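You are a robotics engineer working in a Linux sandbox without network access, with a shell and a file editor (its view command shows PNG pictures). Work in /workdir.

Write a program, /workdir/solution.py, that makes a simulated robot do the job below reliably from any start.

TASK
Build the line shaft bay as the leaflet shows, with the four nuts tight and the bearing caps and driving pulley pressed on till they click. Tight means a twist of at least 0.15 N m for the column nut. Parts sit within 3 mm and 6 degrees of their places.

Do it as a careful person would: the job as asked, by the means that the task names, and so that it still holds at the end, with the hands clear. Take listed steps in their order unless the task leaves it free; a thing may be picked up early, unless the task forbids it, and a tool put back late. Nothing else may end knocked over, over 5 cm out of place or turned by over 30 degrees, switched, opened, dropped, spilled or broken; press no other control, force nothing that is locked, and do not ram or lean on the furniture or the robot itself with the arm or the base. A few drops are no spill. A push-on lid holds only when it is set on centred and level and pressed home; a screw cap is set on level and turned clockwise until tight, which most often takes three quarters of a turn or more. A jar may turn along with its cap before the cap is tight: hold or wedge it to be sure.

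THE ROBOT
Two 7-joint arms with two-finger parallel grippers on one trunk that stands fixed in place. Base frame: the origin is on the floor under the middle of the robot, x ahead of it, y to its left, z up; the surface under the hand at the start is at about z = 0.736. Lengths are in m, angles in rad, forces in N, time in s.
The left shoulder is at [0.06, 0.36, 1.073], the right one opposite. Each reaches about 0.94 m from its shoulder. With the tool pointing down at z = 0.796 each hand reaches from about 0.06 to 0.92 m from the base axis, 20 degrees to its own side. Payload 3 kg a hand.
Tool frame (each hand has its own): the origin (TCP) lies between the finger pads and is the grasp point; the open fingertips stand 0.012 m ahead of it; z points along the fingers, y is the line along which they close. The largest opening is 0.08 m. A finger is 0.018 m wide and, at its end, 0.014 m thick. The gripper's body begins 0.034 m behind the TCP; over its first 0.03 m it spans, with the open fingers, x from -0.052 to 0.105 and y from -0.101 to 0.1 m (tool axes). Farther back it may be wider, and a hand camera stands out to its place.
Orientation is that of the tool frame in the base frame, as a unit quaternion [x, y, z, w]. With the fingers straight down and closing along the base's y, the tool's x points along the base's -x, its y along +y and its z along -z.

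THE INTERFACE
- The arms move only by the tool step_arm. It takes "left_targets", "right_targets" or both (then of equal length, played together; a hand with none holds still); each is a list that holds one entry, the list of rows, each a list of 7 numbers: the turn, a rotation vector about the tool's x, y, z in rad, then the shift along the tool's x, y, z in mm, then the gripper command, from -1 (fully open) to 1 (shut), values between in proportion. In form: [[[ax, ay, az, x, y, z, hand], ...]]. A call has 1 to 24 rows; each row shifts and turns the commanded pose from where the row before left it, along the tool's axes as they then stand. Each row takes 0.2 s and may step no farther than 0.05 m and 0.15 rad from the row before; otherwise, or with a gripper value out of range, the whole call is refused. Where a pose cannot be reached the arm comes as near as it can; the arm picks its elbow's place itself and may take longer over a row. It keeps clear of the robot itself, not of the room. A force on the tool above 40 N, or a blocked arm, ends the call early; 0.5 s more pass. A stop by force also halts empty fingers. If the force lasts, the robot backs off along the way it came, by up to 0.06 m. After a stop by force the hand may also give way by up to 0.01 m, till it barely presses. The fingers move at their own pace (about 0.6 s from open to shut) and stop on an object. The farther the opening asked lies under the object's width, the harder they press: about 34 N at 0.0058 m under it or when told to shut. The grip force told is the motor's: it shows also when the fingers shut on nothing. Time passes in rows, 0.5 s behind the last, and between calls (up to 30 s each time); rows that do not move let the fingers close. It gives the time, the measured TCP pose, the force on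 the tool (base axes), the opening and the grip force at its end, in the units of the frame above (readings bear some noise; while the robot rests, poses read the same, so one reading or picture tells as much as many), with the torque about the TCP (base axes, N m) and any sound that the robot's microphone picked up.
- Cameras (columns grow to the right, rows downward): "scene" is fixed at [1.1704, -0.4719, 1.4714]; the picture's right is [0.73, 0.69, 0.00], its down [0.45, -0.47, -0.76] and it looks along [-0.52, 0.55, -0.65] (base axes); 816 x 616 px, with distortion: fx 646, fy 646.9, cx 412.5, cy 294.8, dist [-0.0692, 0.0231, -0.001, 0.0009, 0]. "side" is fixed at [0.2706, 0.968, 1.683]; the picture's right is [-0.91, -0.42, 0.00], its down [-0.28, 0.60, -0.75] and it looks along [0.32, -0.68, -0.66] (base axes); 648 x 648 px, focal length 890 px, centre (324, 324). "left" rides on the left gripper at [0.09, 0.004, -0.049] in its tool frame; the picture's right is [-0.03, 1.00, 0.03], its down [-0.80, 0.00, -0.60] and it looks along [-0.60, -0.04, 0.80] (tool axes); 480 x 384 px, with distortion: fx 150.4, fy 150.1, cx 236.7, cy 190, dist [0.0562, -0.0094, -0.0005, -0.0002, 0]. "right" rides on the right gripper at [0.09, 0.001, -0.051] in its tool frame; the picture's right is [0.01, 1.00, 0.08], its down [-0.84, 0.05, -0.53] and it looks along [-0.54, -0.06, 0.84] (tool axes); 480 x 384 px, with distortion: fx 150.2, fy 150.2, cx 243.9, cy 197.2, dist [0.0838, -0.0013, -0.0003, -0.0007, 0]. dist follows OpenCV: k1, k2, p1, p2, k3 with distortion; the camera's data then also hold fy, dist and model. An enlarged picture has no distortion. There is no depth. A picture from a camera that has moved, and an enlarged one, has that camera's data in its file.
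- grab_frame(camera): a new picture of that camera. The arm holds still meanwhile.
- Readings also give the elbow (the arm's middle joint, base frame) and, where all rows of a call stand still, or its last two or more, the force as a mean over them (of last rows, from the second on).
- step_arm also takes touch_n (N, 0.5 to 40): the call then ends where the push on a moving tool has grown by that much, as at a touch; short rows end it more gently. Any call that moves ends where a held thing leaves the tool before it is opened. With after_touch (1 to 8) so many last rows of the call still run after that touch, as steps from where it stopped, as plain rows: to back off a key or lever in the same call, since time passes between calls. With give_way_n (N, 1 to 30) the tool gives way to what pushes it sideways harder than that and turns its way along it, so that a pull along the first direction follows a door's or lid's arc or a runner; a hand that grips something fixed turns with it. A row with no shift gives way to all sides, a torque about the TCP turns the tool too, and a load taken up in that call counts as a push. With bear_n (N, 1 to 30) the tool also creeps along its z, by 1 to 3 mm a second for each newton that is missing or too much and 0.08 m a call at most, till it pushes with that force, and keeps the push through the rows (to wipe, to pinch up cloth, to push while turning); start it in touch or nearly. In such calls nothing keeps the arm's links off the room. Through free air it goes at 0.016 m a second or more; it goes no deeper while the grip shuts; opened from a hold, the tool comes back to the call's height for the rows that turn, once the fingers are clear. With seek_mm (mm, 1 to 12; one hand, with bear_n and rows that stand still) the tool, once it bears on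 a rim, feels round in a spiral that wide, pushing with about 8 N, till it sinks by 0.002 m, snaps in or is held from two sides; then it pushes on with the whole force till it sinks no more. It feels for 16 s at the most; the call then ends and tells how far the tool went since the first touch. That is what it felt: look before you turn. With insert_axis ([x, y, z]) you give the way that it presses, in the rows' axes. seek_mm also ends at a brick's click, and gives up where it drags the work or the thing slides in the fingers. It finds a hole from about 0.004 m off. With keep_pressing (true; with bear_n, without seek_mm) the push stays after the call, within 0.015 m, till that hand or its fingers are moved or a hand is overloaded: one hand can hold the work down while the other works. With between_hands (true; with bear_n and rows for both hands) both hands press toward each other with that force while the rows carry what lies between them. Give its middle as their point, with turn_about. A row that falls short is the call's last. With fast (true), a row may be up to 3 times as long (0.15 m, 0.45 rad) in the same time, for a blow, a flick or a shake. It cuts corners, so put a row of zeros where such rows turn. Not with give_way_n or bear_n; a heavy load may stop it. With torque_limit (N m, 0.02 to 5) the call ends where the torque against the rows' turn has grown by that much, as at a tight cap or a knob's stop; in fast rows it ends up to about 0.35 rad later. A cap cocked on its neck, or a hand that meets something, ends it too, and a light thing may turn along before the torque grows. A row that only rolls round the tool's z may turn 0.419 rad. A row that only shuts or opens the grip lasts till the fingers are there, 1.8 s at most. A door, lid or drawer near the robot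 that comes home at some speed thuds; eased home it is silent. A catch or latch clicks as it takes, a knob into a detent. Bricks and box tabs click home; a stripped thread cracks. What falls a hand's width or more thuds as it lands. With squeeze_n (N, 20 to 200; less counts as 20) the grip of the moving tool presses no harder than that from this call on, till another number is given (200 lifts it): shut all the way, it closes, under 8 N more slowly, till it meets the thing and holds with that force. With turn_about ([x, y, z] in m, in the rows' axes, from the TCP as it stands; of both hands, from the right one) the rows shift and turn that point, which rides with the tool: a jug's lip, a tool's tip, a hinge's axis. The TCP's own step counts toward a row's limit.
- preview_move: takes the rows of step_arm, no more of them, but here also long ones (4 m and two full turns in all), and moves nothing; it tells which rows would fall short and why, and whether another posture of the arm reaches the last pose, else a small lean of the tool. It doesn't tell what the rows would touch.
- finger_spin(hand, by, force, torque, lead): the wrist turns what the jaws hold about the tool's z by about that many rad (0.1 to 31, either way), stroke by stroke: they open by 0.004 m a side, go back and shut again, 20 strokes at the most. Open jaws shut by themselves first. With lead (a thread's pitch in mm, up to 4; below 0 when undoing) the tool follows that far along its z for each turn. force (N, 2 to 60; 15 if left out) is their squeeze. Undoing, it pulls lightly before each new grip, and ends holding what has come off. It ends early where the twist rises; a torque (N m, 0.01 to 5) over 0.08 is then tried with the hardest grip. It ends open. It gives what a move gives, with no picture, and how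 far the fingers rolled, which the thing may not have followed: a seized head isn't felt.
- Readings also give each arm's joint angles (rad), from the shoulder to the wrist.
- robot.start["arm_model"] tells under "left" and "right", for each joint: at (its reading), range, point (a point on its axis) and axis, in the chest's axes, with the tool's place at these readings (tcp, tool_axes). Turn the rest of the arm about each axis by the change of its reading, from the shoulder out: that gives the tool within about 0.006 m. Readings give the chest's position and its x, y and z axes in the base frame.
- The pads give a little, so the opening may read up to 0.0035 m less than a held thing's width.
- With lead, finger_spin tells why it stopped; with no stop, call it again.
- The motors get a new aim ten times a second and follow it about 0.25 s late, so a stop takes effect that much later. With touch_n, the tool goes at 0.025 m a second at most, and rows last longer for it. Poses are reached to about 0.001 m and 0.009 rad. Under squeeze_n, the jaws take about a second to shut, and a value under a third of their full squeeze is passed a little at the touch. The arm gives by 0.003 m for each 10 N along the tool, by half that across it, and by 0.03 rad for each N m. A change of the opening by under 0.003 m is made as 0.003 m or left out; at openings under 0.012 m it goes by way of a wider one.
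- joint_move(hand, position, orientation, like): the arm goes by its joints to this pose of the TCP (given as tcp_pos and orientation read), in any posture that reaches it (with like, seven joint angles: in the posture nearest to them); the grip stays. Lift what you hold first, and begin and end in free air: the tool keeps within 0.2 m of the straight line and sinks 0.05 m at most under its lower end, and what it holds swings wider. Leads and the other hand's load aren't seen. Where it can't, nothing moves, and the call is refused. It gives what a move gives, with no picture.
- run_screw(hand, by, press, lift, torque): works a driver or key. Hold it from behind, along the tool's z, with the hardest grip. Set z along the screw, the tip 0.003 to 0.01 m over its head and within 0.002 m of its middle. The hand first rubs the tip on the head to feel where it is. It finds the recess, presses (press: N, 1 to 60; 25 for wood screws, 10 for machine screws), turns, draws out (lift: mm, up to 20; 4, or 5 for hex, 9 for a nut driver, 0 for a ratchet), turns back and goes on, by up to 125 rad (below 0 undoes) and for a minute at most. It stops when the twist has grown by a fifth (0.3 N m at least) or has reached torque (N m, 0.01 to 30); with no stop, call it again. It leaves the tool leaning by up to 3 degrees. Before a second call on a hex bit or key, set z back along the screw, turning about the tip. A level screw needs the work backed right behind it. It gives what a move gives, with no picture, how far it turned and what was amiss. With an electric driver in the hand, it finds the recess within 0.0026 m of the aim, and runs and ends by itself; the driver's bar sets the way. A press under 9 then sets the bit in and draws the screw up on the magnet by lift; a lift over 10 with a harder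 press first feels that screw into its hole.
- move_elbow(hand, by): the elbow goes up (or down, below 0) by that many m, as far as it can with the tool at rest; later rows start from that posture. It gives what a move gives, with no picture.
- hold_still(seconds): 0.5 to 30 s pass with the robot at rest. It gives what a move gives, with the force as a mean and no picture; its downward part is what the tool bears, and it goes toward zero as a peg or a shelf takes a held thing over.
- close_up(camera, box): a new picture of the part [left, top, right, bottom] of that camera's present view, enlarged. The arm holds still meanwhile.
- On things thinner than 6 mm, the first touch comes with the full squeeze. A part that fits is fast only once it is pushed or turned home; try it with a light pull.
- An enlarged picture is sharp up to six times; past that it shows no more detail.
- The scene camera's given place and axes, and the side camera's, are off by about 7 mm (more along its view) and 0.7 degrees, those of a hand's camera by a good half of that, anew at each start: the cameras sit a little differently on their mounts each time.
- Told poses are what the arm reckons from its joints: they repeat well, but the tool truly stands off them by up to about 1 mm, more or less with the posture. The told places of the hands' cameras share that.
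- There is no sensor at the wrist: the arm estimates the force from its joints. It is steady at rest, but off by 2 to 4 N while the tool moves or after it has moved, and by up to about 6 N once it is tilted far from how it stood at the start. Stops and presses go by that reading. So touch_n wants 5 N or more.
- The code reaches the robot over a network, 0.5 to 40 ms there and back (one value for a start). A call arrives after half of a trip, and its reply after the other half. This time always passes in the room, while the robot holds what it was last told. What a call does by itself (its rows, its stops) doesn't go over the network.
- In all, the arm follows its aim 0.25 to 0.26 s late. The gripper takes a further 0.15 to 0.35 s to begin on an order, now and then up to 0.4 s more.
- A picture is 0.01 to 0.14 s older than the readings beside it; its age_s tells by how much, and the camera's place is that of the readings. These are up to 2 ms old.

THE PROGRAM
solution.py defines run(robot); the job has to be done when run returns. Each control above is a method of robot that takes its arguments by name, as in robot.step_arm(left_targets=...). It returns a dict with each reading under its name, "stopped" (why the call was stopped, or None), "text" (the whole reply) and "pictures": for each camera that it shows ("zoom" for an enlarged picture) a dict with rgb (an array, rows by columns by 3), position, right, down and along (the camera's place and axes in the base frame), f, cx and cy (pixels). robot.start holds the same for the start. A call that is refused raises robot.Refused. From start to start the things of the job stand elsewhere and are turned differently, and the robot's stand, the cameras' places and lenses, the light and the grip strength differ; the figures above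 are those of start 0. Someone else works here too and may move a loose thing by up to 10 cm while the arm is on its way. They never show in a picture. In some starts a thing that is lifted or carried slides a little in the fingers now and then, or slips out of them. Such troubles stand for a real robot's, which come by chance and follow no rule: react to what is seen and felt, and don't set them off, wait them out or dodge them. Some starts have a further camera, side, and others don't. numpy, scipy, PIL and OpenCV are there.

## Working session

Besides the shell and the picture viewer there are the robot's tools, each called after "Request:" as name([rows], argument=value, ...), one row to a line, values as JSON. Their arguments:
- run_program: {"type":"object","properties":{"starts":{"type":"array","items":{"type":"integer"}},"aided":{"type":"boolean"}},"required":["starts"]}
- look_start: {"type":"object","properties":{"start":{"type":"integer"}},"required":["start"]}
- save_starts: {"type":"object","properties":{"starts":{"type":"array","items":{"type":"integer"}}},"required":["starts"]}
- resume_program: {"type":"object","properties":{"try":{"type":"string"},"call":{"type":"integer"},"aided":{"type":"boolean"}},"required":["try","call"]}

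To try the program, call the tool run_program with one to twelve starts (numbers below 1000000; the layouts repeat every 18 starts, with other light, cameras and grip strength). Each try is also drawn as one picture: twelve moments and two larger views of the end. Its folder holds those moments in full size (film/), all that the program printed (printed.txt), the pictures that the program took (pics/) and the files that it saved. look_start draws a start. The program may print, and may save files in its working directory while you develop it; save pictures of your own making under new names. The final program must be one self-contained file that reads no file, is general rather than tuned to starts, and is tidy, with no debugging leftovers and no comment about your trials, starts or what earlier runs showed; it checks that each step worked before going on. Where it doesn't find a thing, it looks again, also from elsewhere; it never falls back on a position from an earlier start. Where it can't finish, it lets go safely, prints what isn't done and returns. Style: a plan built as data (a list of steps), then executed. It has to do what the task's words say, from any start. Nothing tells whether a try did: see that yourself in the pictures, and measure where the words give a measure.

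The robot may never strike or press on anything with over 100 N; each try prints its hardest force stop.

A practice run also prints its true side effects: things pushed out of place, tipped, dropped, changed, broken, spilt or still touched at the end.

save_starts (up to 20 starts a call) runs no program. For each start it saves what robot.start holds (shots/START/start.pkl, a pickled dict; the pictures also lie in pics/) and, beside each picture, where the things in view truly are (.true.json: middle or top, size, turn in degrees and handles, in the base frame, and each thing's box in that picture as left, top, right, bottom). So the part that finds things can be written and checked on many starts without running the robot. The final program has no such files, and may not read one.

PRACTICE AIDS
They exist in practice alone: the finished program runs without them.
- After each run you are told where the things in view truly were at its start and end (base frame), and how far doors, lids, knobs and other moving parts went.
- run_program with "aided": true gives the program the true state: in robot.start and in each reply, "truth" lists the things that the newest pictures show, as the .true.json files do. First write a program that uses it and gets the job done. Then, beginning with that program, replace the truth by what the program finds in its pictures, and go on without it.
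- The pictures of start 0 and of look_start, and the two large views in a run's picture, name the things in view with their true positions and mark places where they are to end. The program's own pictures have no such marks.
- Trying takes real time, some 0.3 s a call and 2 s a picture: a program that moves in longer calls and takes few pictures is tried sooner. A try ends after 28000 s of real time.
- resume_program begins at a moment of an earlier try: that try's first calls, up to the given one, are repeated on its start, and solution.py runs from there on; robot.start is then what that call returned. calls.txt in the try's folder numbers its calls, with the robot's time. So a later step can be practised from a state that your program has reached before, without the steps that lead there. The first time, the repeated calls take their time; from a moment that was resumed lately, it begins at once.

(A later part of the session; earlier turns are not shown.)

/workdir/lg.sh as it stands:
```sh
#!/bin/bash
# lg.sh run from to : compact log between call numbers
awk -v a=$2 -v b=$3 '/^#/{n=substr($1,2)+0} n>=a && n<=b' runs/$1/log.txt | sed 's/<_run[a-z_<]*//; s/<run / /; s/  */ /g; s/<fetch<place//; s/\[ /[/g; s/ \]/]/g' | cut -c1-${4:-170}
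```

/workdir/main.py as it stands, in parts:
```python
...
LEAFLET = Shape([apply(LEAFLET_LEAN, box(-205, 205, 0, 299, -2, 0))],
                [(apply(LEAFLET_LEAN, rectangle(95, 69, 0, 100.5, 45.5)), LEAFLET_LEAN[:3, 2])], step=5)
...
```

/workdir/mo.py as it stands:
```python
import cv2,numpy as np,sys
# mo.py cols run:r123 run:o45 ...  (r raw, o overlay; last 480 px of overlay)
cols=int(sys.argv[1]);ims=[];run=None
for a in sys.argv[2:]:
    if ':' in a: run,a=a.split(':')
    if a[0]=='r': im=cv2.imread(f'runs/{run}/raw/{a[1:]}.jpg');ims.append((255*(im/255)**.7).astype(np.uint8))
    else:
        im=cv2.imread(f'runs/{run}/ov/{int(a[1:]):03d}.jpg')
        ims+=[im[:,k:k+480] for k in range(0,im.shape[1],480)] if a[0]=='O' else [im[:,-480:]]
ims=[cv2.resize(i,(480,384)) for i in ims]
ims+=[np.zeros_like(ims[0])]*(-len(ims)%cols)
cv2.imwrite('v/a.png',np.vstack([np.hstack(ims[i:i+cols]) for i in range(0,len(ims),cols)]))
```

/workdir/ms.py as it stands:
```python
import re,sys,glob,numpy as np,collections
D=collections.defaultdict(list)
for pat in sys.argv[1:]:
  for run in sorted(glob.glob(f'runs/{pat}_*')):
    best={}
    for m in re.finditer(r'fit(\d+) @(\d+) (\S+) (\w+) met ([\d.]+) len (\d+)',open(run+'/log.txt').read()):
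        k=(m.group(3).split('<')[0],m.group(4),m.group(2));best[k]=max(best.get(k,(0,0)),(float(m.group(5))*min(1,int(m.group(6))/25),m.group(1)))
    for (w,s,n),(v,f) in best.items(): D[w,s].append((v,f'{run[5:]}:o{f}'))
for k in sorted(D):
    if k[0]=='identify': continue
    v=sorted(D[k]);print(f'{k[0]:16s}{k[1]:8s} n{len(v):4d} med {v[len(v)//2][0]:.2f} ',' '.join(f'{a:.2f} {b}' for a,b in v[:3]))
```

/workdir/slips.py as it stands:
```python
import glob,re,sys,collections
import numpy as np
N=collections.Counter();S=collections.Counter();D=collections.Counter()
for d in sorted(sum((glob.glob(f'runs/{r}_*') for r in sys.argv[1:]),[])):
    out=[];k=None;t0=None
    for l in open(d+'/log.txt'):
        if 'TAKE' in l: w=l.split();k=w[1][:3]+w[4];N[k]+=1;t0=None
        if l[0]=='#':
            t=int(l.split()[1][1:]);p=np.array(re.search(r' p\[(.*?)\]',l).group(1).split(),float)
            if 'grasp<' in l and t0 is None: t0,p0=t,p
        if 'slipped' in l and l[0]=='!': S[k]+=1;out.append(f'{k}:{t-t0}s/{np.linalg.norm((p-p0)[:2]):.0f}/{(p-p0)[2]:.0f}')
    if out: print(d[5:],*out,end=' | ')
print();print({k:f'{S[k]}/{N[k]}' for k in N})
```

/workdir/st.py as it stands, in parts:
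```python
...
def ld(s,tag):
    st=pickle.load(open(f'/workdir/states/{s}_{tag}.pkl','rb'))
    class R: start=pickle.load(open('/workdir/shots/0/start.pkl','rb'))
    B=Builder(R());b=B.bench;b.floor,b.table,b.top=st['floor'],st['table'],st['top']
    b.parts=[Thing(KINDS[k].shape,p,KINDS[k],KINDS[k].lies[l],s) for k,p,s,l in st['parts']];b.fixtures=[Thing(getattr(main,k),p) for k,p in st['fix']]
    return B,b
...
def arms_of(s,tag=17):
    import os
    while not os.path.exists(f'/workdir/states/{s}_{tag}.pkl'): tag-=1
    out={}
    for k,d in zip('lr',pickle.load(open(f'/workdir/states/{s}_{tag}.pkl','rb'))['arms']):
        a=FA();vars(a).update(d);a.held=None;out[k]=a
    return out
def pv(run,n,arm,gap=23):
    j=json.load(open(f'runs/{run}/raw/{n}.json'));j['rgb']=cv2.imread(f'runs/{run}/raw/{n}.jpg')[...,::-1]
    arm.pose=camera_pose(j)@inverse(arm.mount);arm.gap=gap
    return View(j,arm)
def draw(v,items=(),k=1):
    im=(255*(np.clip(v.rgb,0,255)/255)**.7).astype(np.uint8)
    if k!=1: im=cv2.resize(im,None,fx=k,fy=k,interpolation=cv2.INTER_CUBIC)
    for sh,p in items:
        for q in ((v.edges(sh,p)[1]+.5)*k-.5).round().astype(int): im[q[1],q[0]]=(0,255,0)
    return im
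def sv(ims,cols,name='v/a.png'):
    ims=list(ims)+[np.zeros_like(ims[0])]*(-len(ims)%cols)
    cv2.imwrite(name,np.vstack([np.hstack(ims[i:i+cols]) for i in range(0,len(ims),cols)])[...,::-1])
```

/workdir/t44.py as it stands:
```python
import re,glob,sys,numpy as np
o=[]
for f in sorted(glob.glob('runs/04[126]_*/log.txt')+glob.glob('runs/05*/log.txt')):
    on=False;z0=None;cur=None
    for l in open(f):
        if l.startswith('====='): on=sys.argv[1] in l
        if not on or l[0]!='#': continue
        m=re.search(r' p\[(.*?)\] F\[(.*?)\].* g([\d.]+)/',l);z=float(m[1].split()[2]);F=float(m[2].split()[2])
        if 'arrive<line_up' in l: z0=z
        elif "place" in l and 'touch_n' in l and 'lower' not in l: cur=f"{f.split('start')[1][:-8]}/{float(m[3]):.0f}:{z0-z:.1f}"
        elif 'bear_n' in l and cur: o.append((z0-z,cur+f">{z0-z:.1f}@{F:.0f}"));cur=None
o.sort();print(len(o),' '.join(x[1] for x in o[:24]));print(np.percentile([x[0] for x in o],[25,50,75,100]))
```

```bash
cd /workdir && python3 mo.py 3 052_start133:r987 r994 r997 r1030 r1047 r1050 && echo ok; cat src/20_shapes.py | grep -n -i -A4 "cradle\|rack"; grep -n "" slips.py | head -30
```

```text
ok
43:CRADLE = Shape([box(-105, 78, -24, 24, -32.5, -26.5)] + [slab(16, 34, -26.5, 4, x) for x in (-88, 65)], step=3)
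44:RACK = Shape([slab(36, 58, -30, -18)], step=3)
45-BUILT_BAY = Shape([slab(184, 156, 20, 165), box(-97, 122, -22, 22, 145, 190)], step=4)
46-LEAFLET_LEAN = turn(x=60)
47-LEAFLET = Shape([apply(LEAFLET_LEAN, box(-205, 205, 0, 299, -2, 0))],
48-                [(apply(LEAFLET_LEAN, rectangle(95, 69, 0, 100.5, 45.5)), LEAFLET_LEAN[:3, 2])], step=5)
1:import glob,re,sys,collections
2:import numpy as np
3:N=collections.Counter();S=collections.Counter();D=collections.Counter()
4:for d in sorted(sum((glob.glob(f'runs/{r}_*') for r in sys.argv[1:]),[])):
5:    out=[];k=None;t0=None
6:    for l in open(d+'/log.txt'):
7:        if 'TAKE' in l: w=l.split();k=w[1][:3]+w[4];N[k]+=1;t0=None
8:        if l[0]=='#':
9:            t=int(l.split()[1][1:]);p=np.array(re.search(r' p\[(.*?)\]',l).group(1).split(),float)
10:            if 'grasp<' in l and t0 is None: t0,p0=t,p
11:        if 'slipped' in l and l[0]=='!': S[k]+=1;out.append(f'{k}:{t-t0}s/{np.linalg.norm((p-p0)[:2]):.0f}/{(p-p0)[2]:.0f}')
12:    if out: print(d[5:],*out,end=' | ')
13:print();print({k:f'{S[k]}/{N[k]}' for k in N})
```

View /workdir/v/a.png

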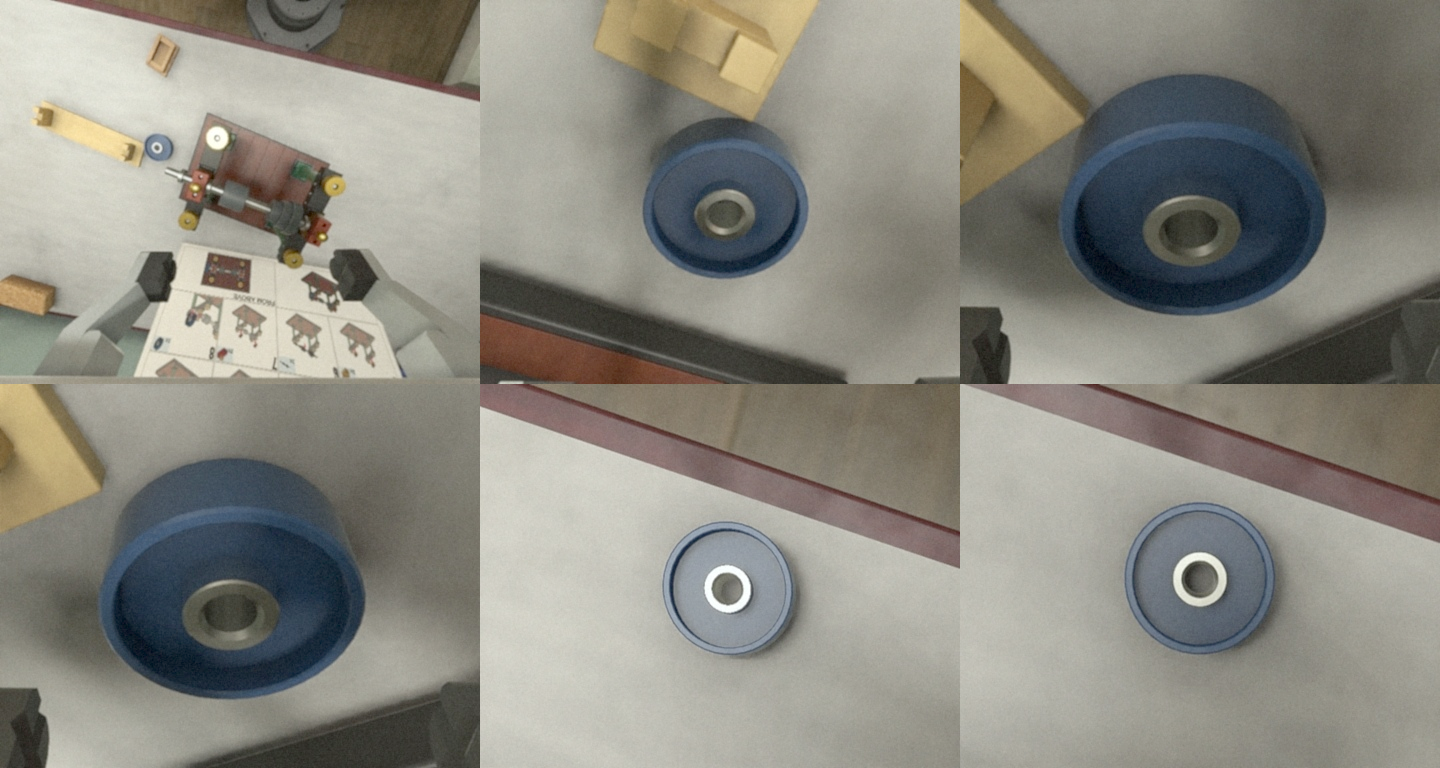

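```bash
cd /workdir && cat t24.py | head -40; cat off.py | head -50; cat src/30_vision.py | sed -n 1,140p
```

```text
from st import *
B,b=ld(37,17);A=arms_of(37);run='034_start37'
K=KINDS['pulley']
for n,pt in ((1030,(584,-307)),(1057,(583,-307)),(1085,(555,-328)),(1040,(589,-328)),(1046,(554,-332))):
    t0=time.time()
    j=json.load(open(f'runs/{run}/raw/{n}.json'))
    view=pv(run,n,A['r'],80)
    gs=[Thing(K.shape,shift(*pt,b.table)@pose,K,lie) for lie in K.lies for pose in lie.postures(K.shape)]
    for part in gs:
        part.pose,part.met=best_fit(part.shape,part.turnings(180,3.3),[view],24,part.doubt(3,.5,5),[],1.65)
    print(n,[f'{g.met:.2f}/{tilt_of(g.pose@inverse(g.lie.pose)):.0f}' for g in gs],round(time.time()-t0))
    p=max(gs,key=lambda g:g.met);print(p.pose[:3,3],p.pose[:3,0],lowest(p.shape,p.pose)-b.table)
    v=pv(run,1063,A['r'],74)
    pose,met=best_fit(p.shape,p.turnings(12,1.5),[v],9,p.doubt(2,1,3));print('   sight',met,pose[:3,3],pose[:3,0],lowest(p.shape,pose)-b.table)
p.pose=pose
b.parts=[q for q in b.parts if q.kind is not K]+[p]
t0=time.time()
w,d=b.choose(K,shift(25)@PLAN[17][3],b.arms[1:]);print(w.cost,d,tilt_of(w.start@w.grip.pose@DOWN),tilt_of(w.goal@w.grip.pose@DOWN),time.time()-t0)
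import sys,pickle,time
sys.path.insert(0,'/workdir')
from main import *
from sheet import sheet
np.set_printoptions(precision=2,suppress=True,linewidth=160)
class FA:
    def __init__(s,side,mount,lens): s.side,s.mount,s.lens=side,mount,lens;s.camera_error=np.zeros(6);s.white=np.ones(3,np.float32)
def load(s):
    F,D,M=pickle.load(open(f'/workdir/data/cal{s}.pkl','rb'))
    A={k:FA(k,*v) for k,v in M.items()}
    for t,sd,v in D: v.arm=A[sd];v.rgb=v.rgb.astype(np.float32)
    return F,D,A
def draw(v,items=(),img=None,of_hand=False,k=1):
    im=np.clip(v.rgb if img is None else img,0,255).astype(np.uint8).copy()
    if k!=1: im=cv2.resize(im,None,fx=k,fy=k,interpolation=cv2.INTER_CUBIC)
    for sh,p in items:
        _,px,_,_=v.edges(sh,p,of_hand=of_hand)
        for q in ((px+.5)*k-.5).round().astype(int): im[q[1],q[0]]=(0,255,0)
    return im
def loadc(s):
    F,D,A=load(s);R=pickle.load(open('/workdir/data/calres.pkl','rb'));Fs={}
    for sd,a in A.items(): a.camera_error,a.white,Fs[sd]=R[s,sd]
    return Fs,D,A
def loads(s):
    import main
    D=pickle.load(open(f'/workdir/data/sv{s}.pkl','rb'));A={k:FA(k,None,None) for k in D['arms']}
    for k,(e,w) in D['arms'].items(): A[k].camera_error,A[k].white=e,w
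    for w,sd,v,wide in D['views']: v.arm=A[sd];v.rgb=v.rgb.astype(np.float32)
    D['fix']=[(getattr(main,k),p) for k,p in D['fix']];D['parts']=[(KINDS[k].shape,p) for k,p in D['parts']]
    return D
def save(ims,cols,name='v/a.png'):
    ims=list(ims)+[np.zeros_like(ims[0])]*(-len(ims)%cols)
    cv2.imwrite(name,np.vstack([np.hstack(ims[i:i+cols]) for i in range(0,len(ims),cols)])[...,::-1])
# ---------------------------------------------------------------- pictures and edge fitting

class View:
    """An enlarged picture of a hand camera, with where the hand stood for it."""

    def __init__(self, picture, arm):
        self.arm, self.tool, self.gap = arm, arm.pose, arm.gap
        self.held = [(arm.held.shape, arm.pose @ arm.grasp)] if arm.held else []
        self.told = camera_pose(picture)
        self.focal, self.centre = picture["f"], np.array([picture["cx"], picture["cy"]])
        self.rgb = cv2.GaussianBlur(picture["rgb"].astype(np.float32), (0, 0), 0.8)
        self.size = np.array(self.rgb.shape[1::-1])

    @property
    def pose(self):
        return self.told @ nudge(self.arm.camera_error)

    def project(self, points):
        """Pixels of points that are given in the camera's frame."""
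        return points[..., :2] / np.maximum(points[..., 2:], 1) * self.focal + self.centre

    def pixels(self, points):
        return self.project(apply(inverse(self.pose), points))

    def inside(self, pixels, border=3):
        return ((pixels > border) & (pixels < self.size - 1 - border)).all(-1)

    def behind_hand(self, points, margin=0.3):
        """For points in the base frame, whether the fingers or the hand's body hide them."""
        to_tool = inverse(self.tool)
        start, eye = apply(to_tool, points)[:, None], apply(to_tool, self.pose[:3, 3])
        boxes = gripper_boxes(self.gap)[:5]
        rate = eye - start + 1e-9
        a, b = (boxes[:, 0::2] - margin - start) / rate, (boxes[:, 1::2] + margin - start) / rate
        return (np.maximum(np.minimum(a, b).max(2), 0) < np.minimum(np.maximum(a, b).min(2), 1)).any(1)

    def channel(self, shape):
        """The picture in which a shape's edges show best."""
        if shape is not DECK:
            return self.rgb
        rgb = self.rgb / self.arm.white * self.arm.white.mean()
        return np.clip((rgb[..., :1] - rgb[..., 2:]) / (rgb.sum(2, keepdims=True) + 30) * 600, 30, 150).repeat(3, 2)

    def edges(self, shape, pose, others=(), of_hand=False):
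        """The edge points of a shape (in its own frame) that show here, with pixels, normals and weights."""
        eye = self.pose[:3, 3]
        points, directions, weights = shape.edges(apply(inverse(pose), eye))
        world = apply(pose, points)
        keep = self.inside(self.pixels(world))
        if not of_hand:
            keep &= ~self.behind_hand(world)
        for other, other_pose in [*others, *(held for held in self.held if held[0] is not shape)]:
            to_other = inverse(other_pose)
            keep[keep] = ~other.hides(apply(to_other, world[keep]), apply(to_other, eye))
        pixels = self.pixels(world[keep])
        along = self.pixels(apply(pose, points[keep] + 0.1 * directions[keep])) - pixels
        normals = along[:, ::-1] * (1, -1) / (np.linalg.norm(along, axis=1, keepdims=True) + 1e-9)
        return points[keep], pixels, normals, weights[keep]


def camera_pose(picture):
    axes = Rotation.from_matrix(np.array([picture["right"], picture["down"], picture["along"]]).T).as_matrix()
    return frame(axes, np.array(picture["position"]) * 1000)


def sample(image, pixels):
    pixels = pixels.astype(np.float32)
    return cv2.remap(image, pixels[..., 0], pixels[..., 1], cv2.INTER_LINEAR, borderMode=cv2.BORDER_REPLICATE)


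def nearest_edges(image, pixels, normals, reach):
    """How far along each normal the likeliest edge lies, and how clear it is (0 to 1)."""
    steps = np.arange(-int(reach) - 2, int(reach) + 3)
    across = pixels[:, None] + normals[:, None] * steps[:, None]
    along = normals[:, None, ::-1] * (1, -1)
    profile = sum(sample(image, across + along * k) for k in range(-2, 3)) / 5
    slope = np.linalg.norm(profile[:, 2:] - profile[:, :-2], axis=2) / 2
    inner = slope[:, 1:-1]
    peaks = (inner >= slope[:, :-2]) & (inner > slope[:, 2:]) & (inner > 1.2)
    best = (peaks * inner / (inner + 6) * np.exp(-(steps[2:-2] / reach) ** 2)).argmax(1)
    rows = np.arange(len(best))
    a, b, c = (slope[rows, best + k] for k in range(3))
    offsets = steps[2:-2][best] + np.clip((a - c) / (2 * np.minimum(a - 2 * b + c, -1e-6)), -0.5, 0.5)
    return offsets, peaks[rows, best] * b * b / (b * b + 9)


@dataclass
class Sight:
    """One shape in one view; place(x) gives the camera's pose and the shape's for the unknowns x."""
    view: View
    shape: Shape
    place: object
    others: list = ()
    of_hand: bool = False


def adjust(sights, spread, reaches, first=()):
    """Fit unknowns (zero, give or take spread) so that the model edges meet those of the pictures.

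    Returns the unknowns, the share of the edges that were met, and the length of edge in view.
    """
    spread = np.asarray(spread, float)
    free = np.flatnonzero(spread)
    x, met, length = np.r_[first, np.zeros(len(spread) - len(first))], 0.0, 0.0
    images = [sight.view.channel(sight.shape) for sight in sights]
    for reach in reaches:
        slopes, offsets, clearness, weights, tolerances = [], [], [], [], []
        for sight, image in zip(sights, images):
            view = sight.view
            camera, pose = sight.place(x)
            points, pixels, normals, weight = view.edges(sight.shape, view.pose @ inverse(camera) @ pose,
                                                         sight.others, sight.of_hand)
            if len(points) < 4:
                continue
            scale = view.focal / np.median(apply(inverse(camera) @ pose, points)[:, 2])
            offset, clear = nearest_edges(image, pixels, normals, np.clip(reach * scale, 2, 40))
            columns = []
            for k in free:
                camera, pose = sight.place(x + 0.01 * (np.arange(len(x)) == k))
                columns.append(((view.project(apply(inverse(camera) @ pose, points)) - pixels) * normals).sum(1) / 0.01)
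            slopes.append(np.array(columns).T)
            offsets.append(offset)
            clearness.append(clear)
            weights.append(weight)
            tolerances.append(np.full((len(points), 2), (max(0.5, reach * scale / 4), max(1.0, 0.3 * scale))))
        if not slopes:
            return x, 0.0, 0.0
        slope, offset, clear, weight, tolerance = map(np.concatenate, (slopes, offsets, clearness, weights, tolerances))
        prior, step = 1 / spread[free] ** 2, np.zeros(len(free))
        for _ in range(6):
            trust = 0.1 * weight * clear / tolerance[:, 0] ** 2 / (1 + ((offset - slope @ step) / tolerance[:, 0]) ** 2)
            step = np.linalg.solve((slope.T * trust) @ slope + np.diag(prior), (slope.T * trust) @ offset - prior * x[free])
        x[free] += step
        length = weight.sum()
        met = (weight * clear * (np.abs(offset - slope @ step) < tolerance[:, 1])).sum() / length
    return x, met, length


FINE = (1.5, 1.0, 0.7, 0.5, 0.5)
WIDE = (5, 4, 3, 2) + FINE
```

```bash
cd /workdir && cat st.py; for s in 131 132 133 134 135 136 137 138 139; do echo -n "$s: "; grep -E "SHAFT met" runs/052_start$s/log.txt | grep -E "identify|sight<reach" | awk '{print $2}' | uniq | head -4| tr '\n' ' '; echo; done
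```

```text
import pickle,sys,time
import main
from main import *
np.set_printoptions(precision=1,suppress=True,linewidth=200)
def ld(s,tag):
    st=pickle.load(open(f'/workdir/states/{s}_{tag}.pkl','rb'))
    class R: start=pickle.load(open('/workdir/shots/0/start.pkl','rb'))
    B=Builder(R());b=B.bench;b.floor,b.table,b.top=st['floor'],st['table'],st['top']
    b.parts=[Thing(KINDS[k].shape,p,KINDS[k],KINDS[k].lies[l],s) for k,p,s,l in st['parts']];b.fixtures=[Thing(getattr(main,k),p) for k,p in st['fix']]
    return B,b
import json,re,glob
class FA: pass
def arms_of(s,tag=17):
    import os
    while not os.path.exists(f'/workdir/states/{s}_{tag}.pkl'): tag-=1
    out={}
    for k,d in zip('lr',pickle.load(open(f'/workdir/states/{s}_{tag}.pkl','rb'))['arms']):
        a=FA();vars(a).update(d);a.held=None;out[k]=a
    return out
def pv(run,n,arm,gap=23):
    j=json.load(open(f'runs/{run}/raw/{n}.json'));j['rgb']=cv2.imread(f'runs/{run}/raw/{n}.jpg')[...,::-1]
    arm.pose=camera_pose(j)@inverse(arm.mount);arm.gap=gap
    return View(j,arm)
def draw(v,items=(),k=1):
    im=(255*(np.clip(v.rgb,0,255)/255)**.7).astype(np.uint8)
    if k!=1: im=cv2.resize(im,None,fx=k,fy=k,interpolation=cv2.INTER_CUBIC)
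    for sh,p in items:
        for q in ((v.edges(sh,p)[1]+.5)*k-.5).round().astype(int): im[q[1],q[0]]=(0,255,0)
    return im
def sv(ims,cols,name='v/a.png'):
    ims=list(ims)+[np.zeros_like(ims[0])]*(-len(ims)%cols)
    cv2.imwrite(name,np.vstack([np.hstack(ims[i:i+cols]) for i in range(0,len(ims),cols)])[...,::-1])
131: @117 @793 @796 
132: @97 @744 @747 
133: @115 @772 @775 
134: @103 @726 @729 
135: @109 @772 @775 
136: @94 @761 @764 
137: @111 @112 @846 @849 
138: @94 @838 @841 
139: @110 @830 @833 
```

```bash
cd /workdir && cat > t47.py <<'E'
from st import *
ims=[]
for s,n in ((131,117),(132,97),(133,115),(134,103),(135,109),(133,772),(133,994),(132,1107),(133,986)):
    B,b=ld(s,14);A=arms_of(s);run=f'052_start{s}'
    try: v=pv(run,n,A['r'],80)
    except Exception as e: print(e);continue
    ims.append(draw(v,[(f.shape,f.pose) for f in b.fixtures if f.shape is not LEAFLET]))
sv(ims,3)
E
python3 t47.py && echo ok
```

```text
[Errno 2] No such file or directory: 'runs/052_start133/raw/986.json'
ok
```

View /workdir/v/a.png

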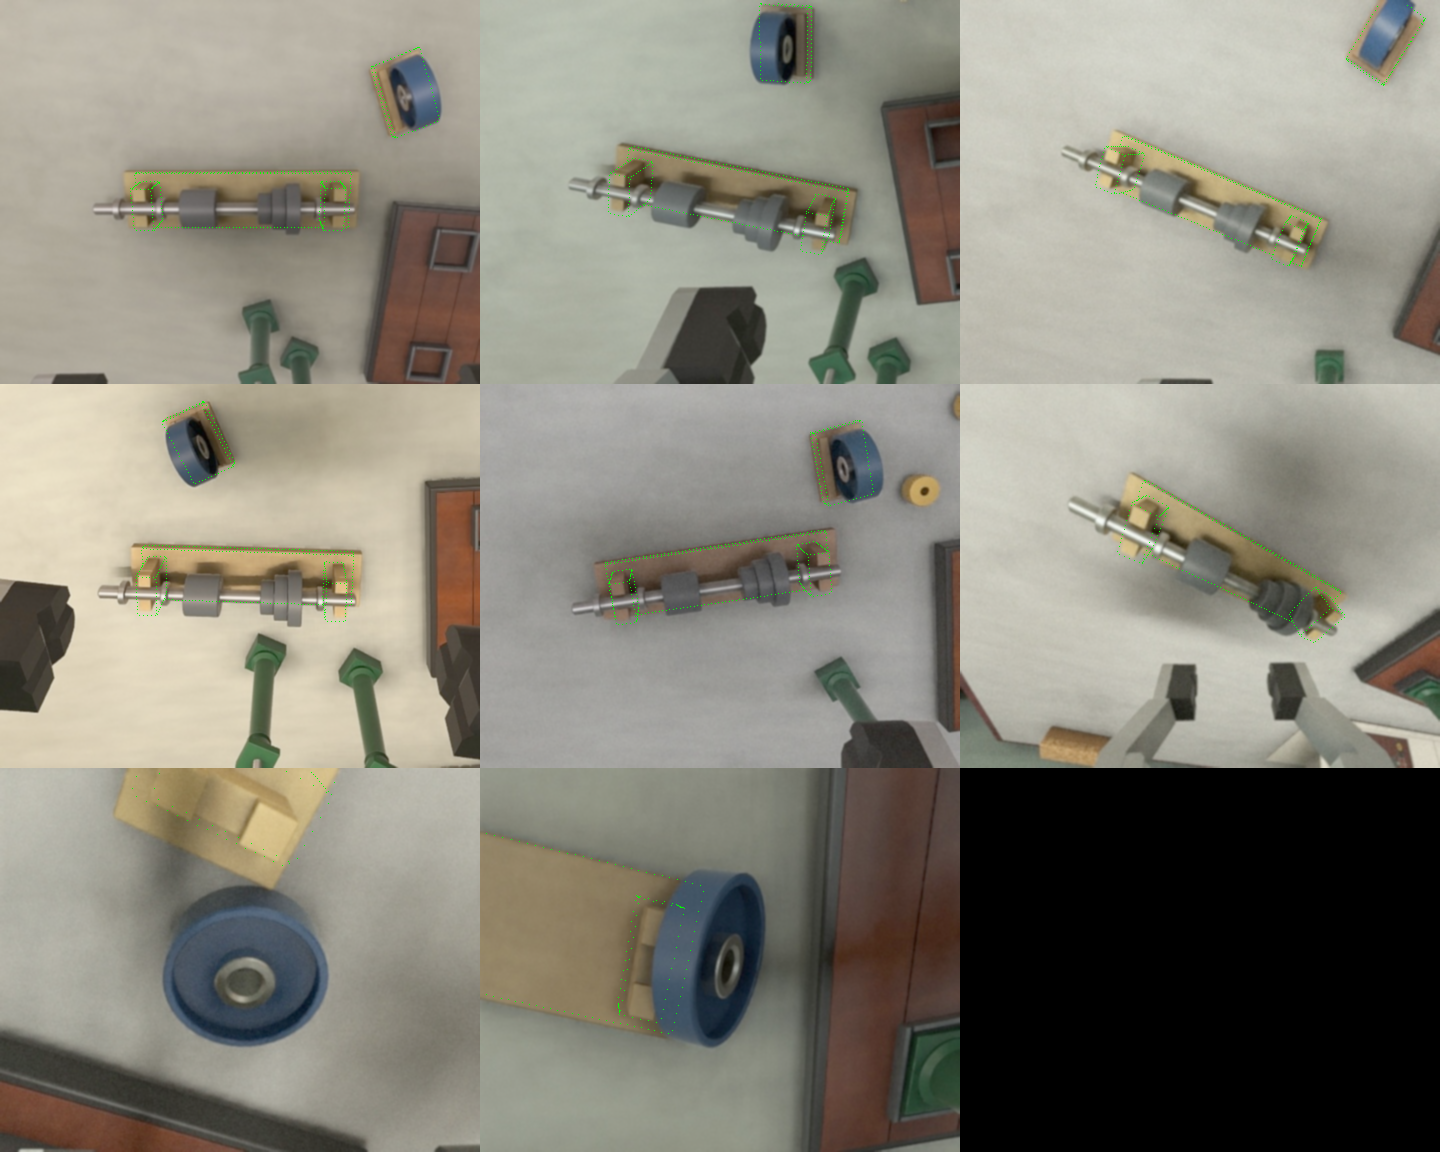

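```bash
cd /workdir && ./lg.sh 052_start139 452 482 170 | grep -v "^ fit.*identify" | grep -v "hold [rl]" | cut -c1-165; python3 ms.py 052 | tail -20; python3 t44.py bearing | tail -5
```

```text
#452 t636 step r try_twist<screw_on p[789.2 -47.8 896.7] F[-0.5 0.1 0.8] M0.20 g33.1/0 
#453 t637 step r screw_on p[789.6 -48.4 926.6] F[-0.2 -1.5 -1.1] M-0.07 g33.1/0 
 fit238 @455 locate<screw_on NUT met 0.87 len 110 x [1.67 -0.31 1.36 0. 0. 0.]
 fit239 @455 locate<screw_on NUT met 0.88 len 110 x [-0.19 -0.61 1.46 0. 0. 0.]
 fit240 @455 locate<screw_on NUT met 0.89 len 110 x [1.75 -0.25 -0.56 0. 0. 0.]
== saved 9 call 455 real 871
===== 9 far right nut
 TAKE nut 0 right w24 cost13 [612. -216. 752.] yaw30 tilt0 roll-15 bend[24. 0.] slack223 -> [816. -195. 899.] yaw26 tilt0 roll-13 bend[65. 0.] slack33
#456 t645 step r go<travel<reach p[664.3 -166.9 926.2] F[2.1 0.6 0.6] M-0.05 g33.1/0 J[0.2 0.4 0.1 1.9 -0.1 0.8 -0.4]
#457 t647 step r go<travel<reach p[612.2 -215.7 926.7] F[0.3 0.6 0.8] M-0.02 g33.1/0 J[0.3 0.3 -0.1 2.1 0. 0.7 0.8]
#458 t649 step r go<travel<reach p[612.2 -215.7 832.5] F[-1.1 0.3 3.2] M-0.12 g33.1/0 J[0.3 0.4 -0. 2.1 0. 0.6 0.7]
#459 t650 step r reach<take<take p[612.2 -215.8 831.2] F[-0.8 -0.1 3.] M-0.10 g46.0/0 
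 fit241 @461 sight<reach<take NUT met 0.91 len 100 x [-0.04 0.12 0.51 0. 0. 0.]
#462 t654 step r reach<take<take p[612.8 -216.8 787.8] F[0.4 -0.5 2.5] M0.06 g46.0/0 
 fit242 @464 sight<reach<take NUT met 0.89 len 210 x [-0.03 -0.03 -0.08 0. 0. 0.]
#465 t656 step r arrive<reach<take p[613.2 -216.8 752.4] F[0.9 -0.4 1.5] M0.01 g46.0/0 
#466 t658 step r grasp<take<fetch p[613.2 -216.8 752.5] F[1. -0.3 1.2] M0.00 g0.0/24 
!! far right nut: the fingers missed the nut
#467 t660 step r let_go<recover p[613.5 -216.8 793.2] F[0.8 -0.9 -0.6] M-0.21 g8.0/0 
#468 t662 step r go<travel<stands p[613.4 -217.1 1037.4] F[-0.6 -0.8 -1.4] M-0.01 g8.0/0 J[0.1 0.1 0.2 2. -0. 1. -0.3]
#469 t664 step r go<travel<stands p[720.3 -280.3 1036.4] F[0.8 -1. 1.9] M0.01 g8.0/0 J[0.1 0.7 0.1 1.1 -0. 1.7 0.1]
#470 t665 step r stands<find_parts<recover p[720.1 -280.5 1036.7] F[1. -1.2 2.4] M-0.04 g79.8/0 
 ID [600. -271.] nut0:0.55 nut1:0.42 nut2:0.22 bea0:0.26 bea1:0.25 bea2:0.31 cap0:0.25 cap1:0.27 cap2:0.40 => ADDED
 TAKE nut 0 right w24 cost14 [587. -127. 752.] yaw45 tilt0 roll-21 bend[24. 0.] slack218 -> [816. -195. 899.] yaw26 tilt0 roll-13 bend[65. 0.] slack33
#474 t674 step r go<travel<reach p[586.9 -127.2 1037.9] F[1.1 -1.3 -0.5] M-0.16 g79.8/0 J[0.3 0.1 0.2 2. -0. 1. 0.7]
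#475 t678 step r go<travel<reach p[586.6 -125.5 831.9] F[0.8 -1.9 2.5] M-0.11 g79.8/0 J[0.3 0.5 0.1 2.1 -0.1 0.6 0.8]
#476 t679 step r reach<take<take p[586.7 -125.4 831.2] F[1. -2.7 1.] M0.06 g45.8/0 
 fit244 @478 sight<reach<take NUT met 0.90 len 100 x [0.24 -0.3 0.24 0. 0. 0.]
#479 t682 step r reach<take<take p[586.1 -128. 787.4] F[0.3 -0.4 1.4] M0.07 g45.8/0 
 fit245 @481 sight<reach<take NUT met 0.90 len 209 x [0.12 -0.02 -0.02 0. 0. 0.]
#482 t685 step r arrive<reach<take p[587. -127. 752.8] F[-0.2 0.3 3.1] M0.10 g45.8/0 
inspect         GIRDER   n  24 med 0.73  0.58 052_start136:o151 0.63 052_start135:o158 0.64 052_start139:o186
inspect         NUT      n  48 med 0.86  0.78 052_start135:o206 0.78 052_start140:o284 0.79 052_start132:o215
inspect         SHAFT    n  12 med 0.69  0.58 052_start141:o367 0.61 052_start140:o348 0.65 052_start135:o350
locate          CAP      n  24 med 0.84  0.73 052_start141:o408 0.74 052_start138:o381 0.75 052_start134:o366
locate          NUT      n  96 med 0.85  0.72 052_start133:o286 0.74 052_start138:o287 0.77 052_start133:o215
locate          PULLEY   n  23 med 0.84  0.73 052_start138:o401 0.74 052_start141:o455 0.76 052_start141:o426
locate          SHAFT    n  46 med 0.76  0.59 052_start127:o457 0.60 052_start133:o401 0.63 052_start133:o488
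sight           BEARING  n  60 med 0.75  0.63 052_start131:o290 0.64 052_start141:o61 0.65 052_start135:o316
sight           CAP      n  58 med 0.82  0.60 052_start133:o353 0.72 052_start132:o329 0.73 052_start133:o374
sight           COLUMN   n 108 med 0.72  0.57 052_start133:o53 0.57 052_start137:o150 0.59 052_start131:o98
sight           GIRDER   n  78 med 0.69  0.56 052_start133:o138 0.57 052_start134:o133 0.58 052_start139:o172
sight           NUT      n 106 med 0.88  0.70 052_start135:o55 0.74 052_start127:o216 0.77 052_start141:o222
sight           PULLEY   n  60 med 0.71  0.60 052_start137:o454 0.62 052_start133:o412 0.62 052_start135:o393
sight           SHAFT    n  24 med 0.76  0.60 052_start140:o333 0.66 052_start141:o347 0.67 052_start133:o329
sight_floor     DECK     n 180 med 0.72  0.48 052_start133:o95 0.52 052_start138:o166 0.54 052_start139:o177
sight_seat      BEARING  n  72 med 0.80  0.70 052_start139:o423 0.71 052_start133:o387 0.74 052_start132:o369
sight_seat      COLUMN   n  94 med 0.64  0.46 052_start134:o149 0.46 052_start137:o211 0.47 052_start137:o217
sight_seat      DECK     n  96 med 0.78  0.59 052_start134:o130 0.60 052_start135:o140 0.62 052_start135:o133
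sight_seat      GIRDER   n  98 med 0.72  0.54 052_start135:o302 0.55 052_start141:o263 0.57 052_start137:o367
sight_seat      STUD     n  96 med 0.83  0.57 052_start133:o228 0.64 052_start140:o283 0.66 052_start132:o231
107 134/32:3.7>4.0@18 82/32:3.8>4.1@18 84/32:3.9>4.2@19 102/32:4.9>5.1@18 81/32:4.9>5.1@19 101/32:4.7>5.2@18 122/32:5.0>5.2@19 130/16:3.3>5.2@15 140/32:5.2>5.3@17 138/32:5.2>5.7@16 76/16:6.0>8.2@15 106/32:6.3>8.3@16 135/32:3.9>8.3@12 120/32:6.5>8.4@17 63/32:6.3>8.4@17 120/32:5.7>8.5@14 131/31:6.1>8.5@18 81/32:6.2>8.5@17 80/32:6.3>8.6@14 71/32:5.3>8.7@14 139/32:6.6>8.7@16 84/32:5.4>8.8@15 139/32:6.7>8.9@16 62/31:6.7>8.9@17
[ 8.9   9.3   9.65 10.9 ]
```

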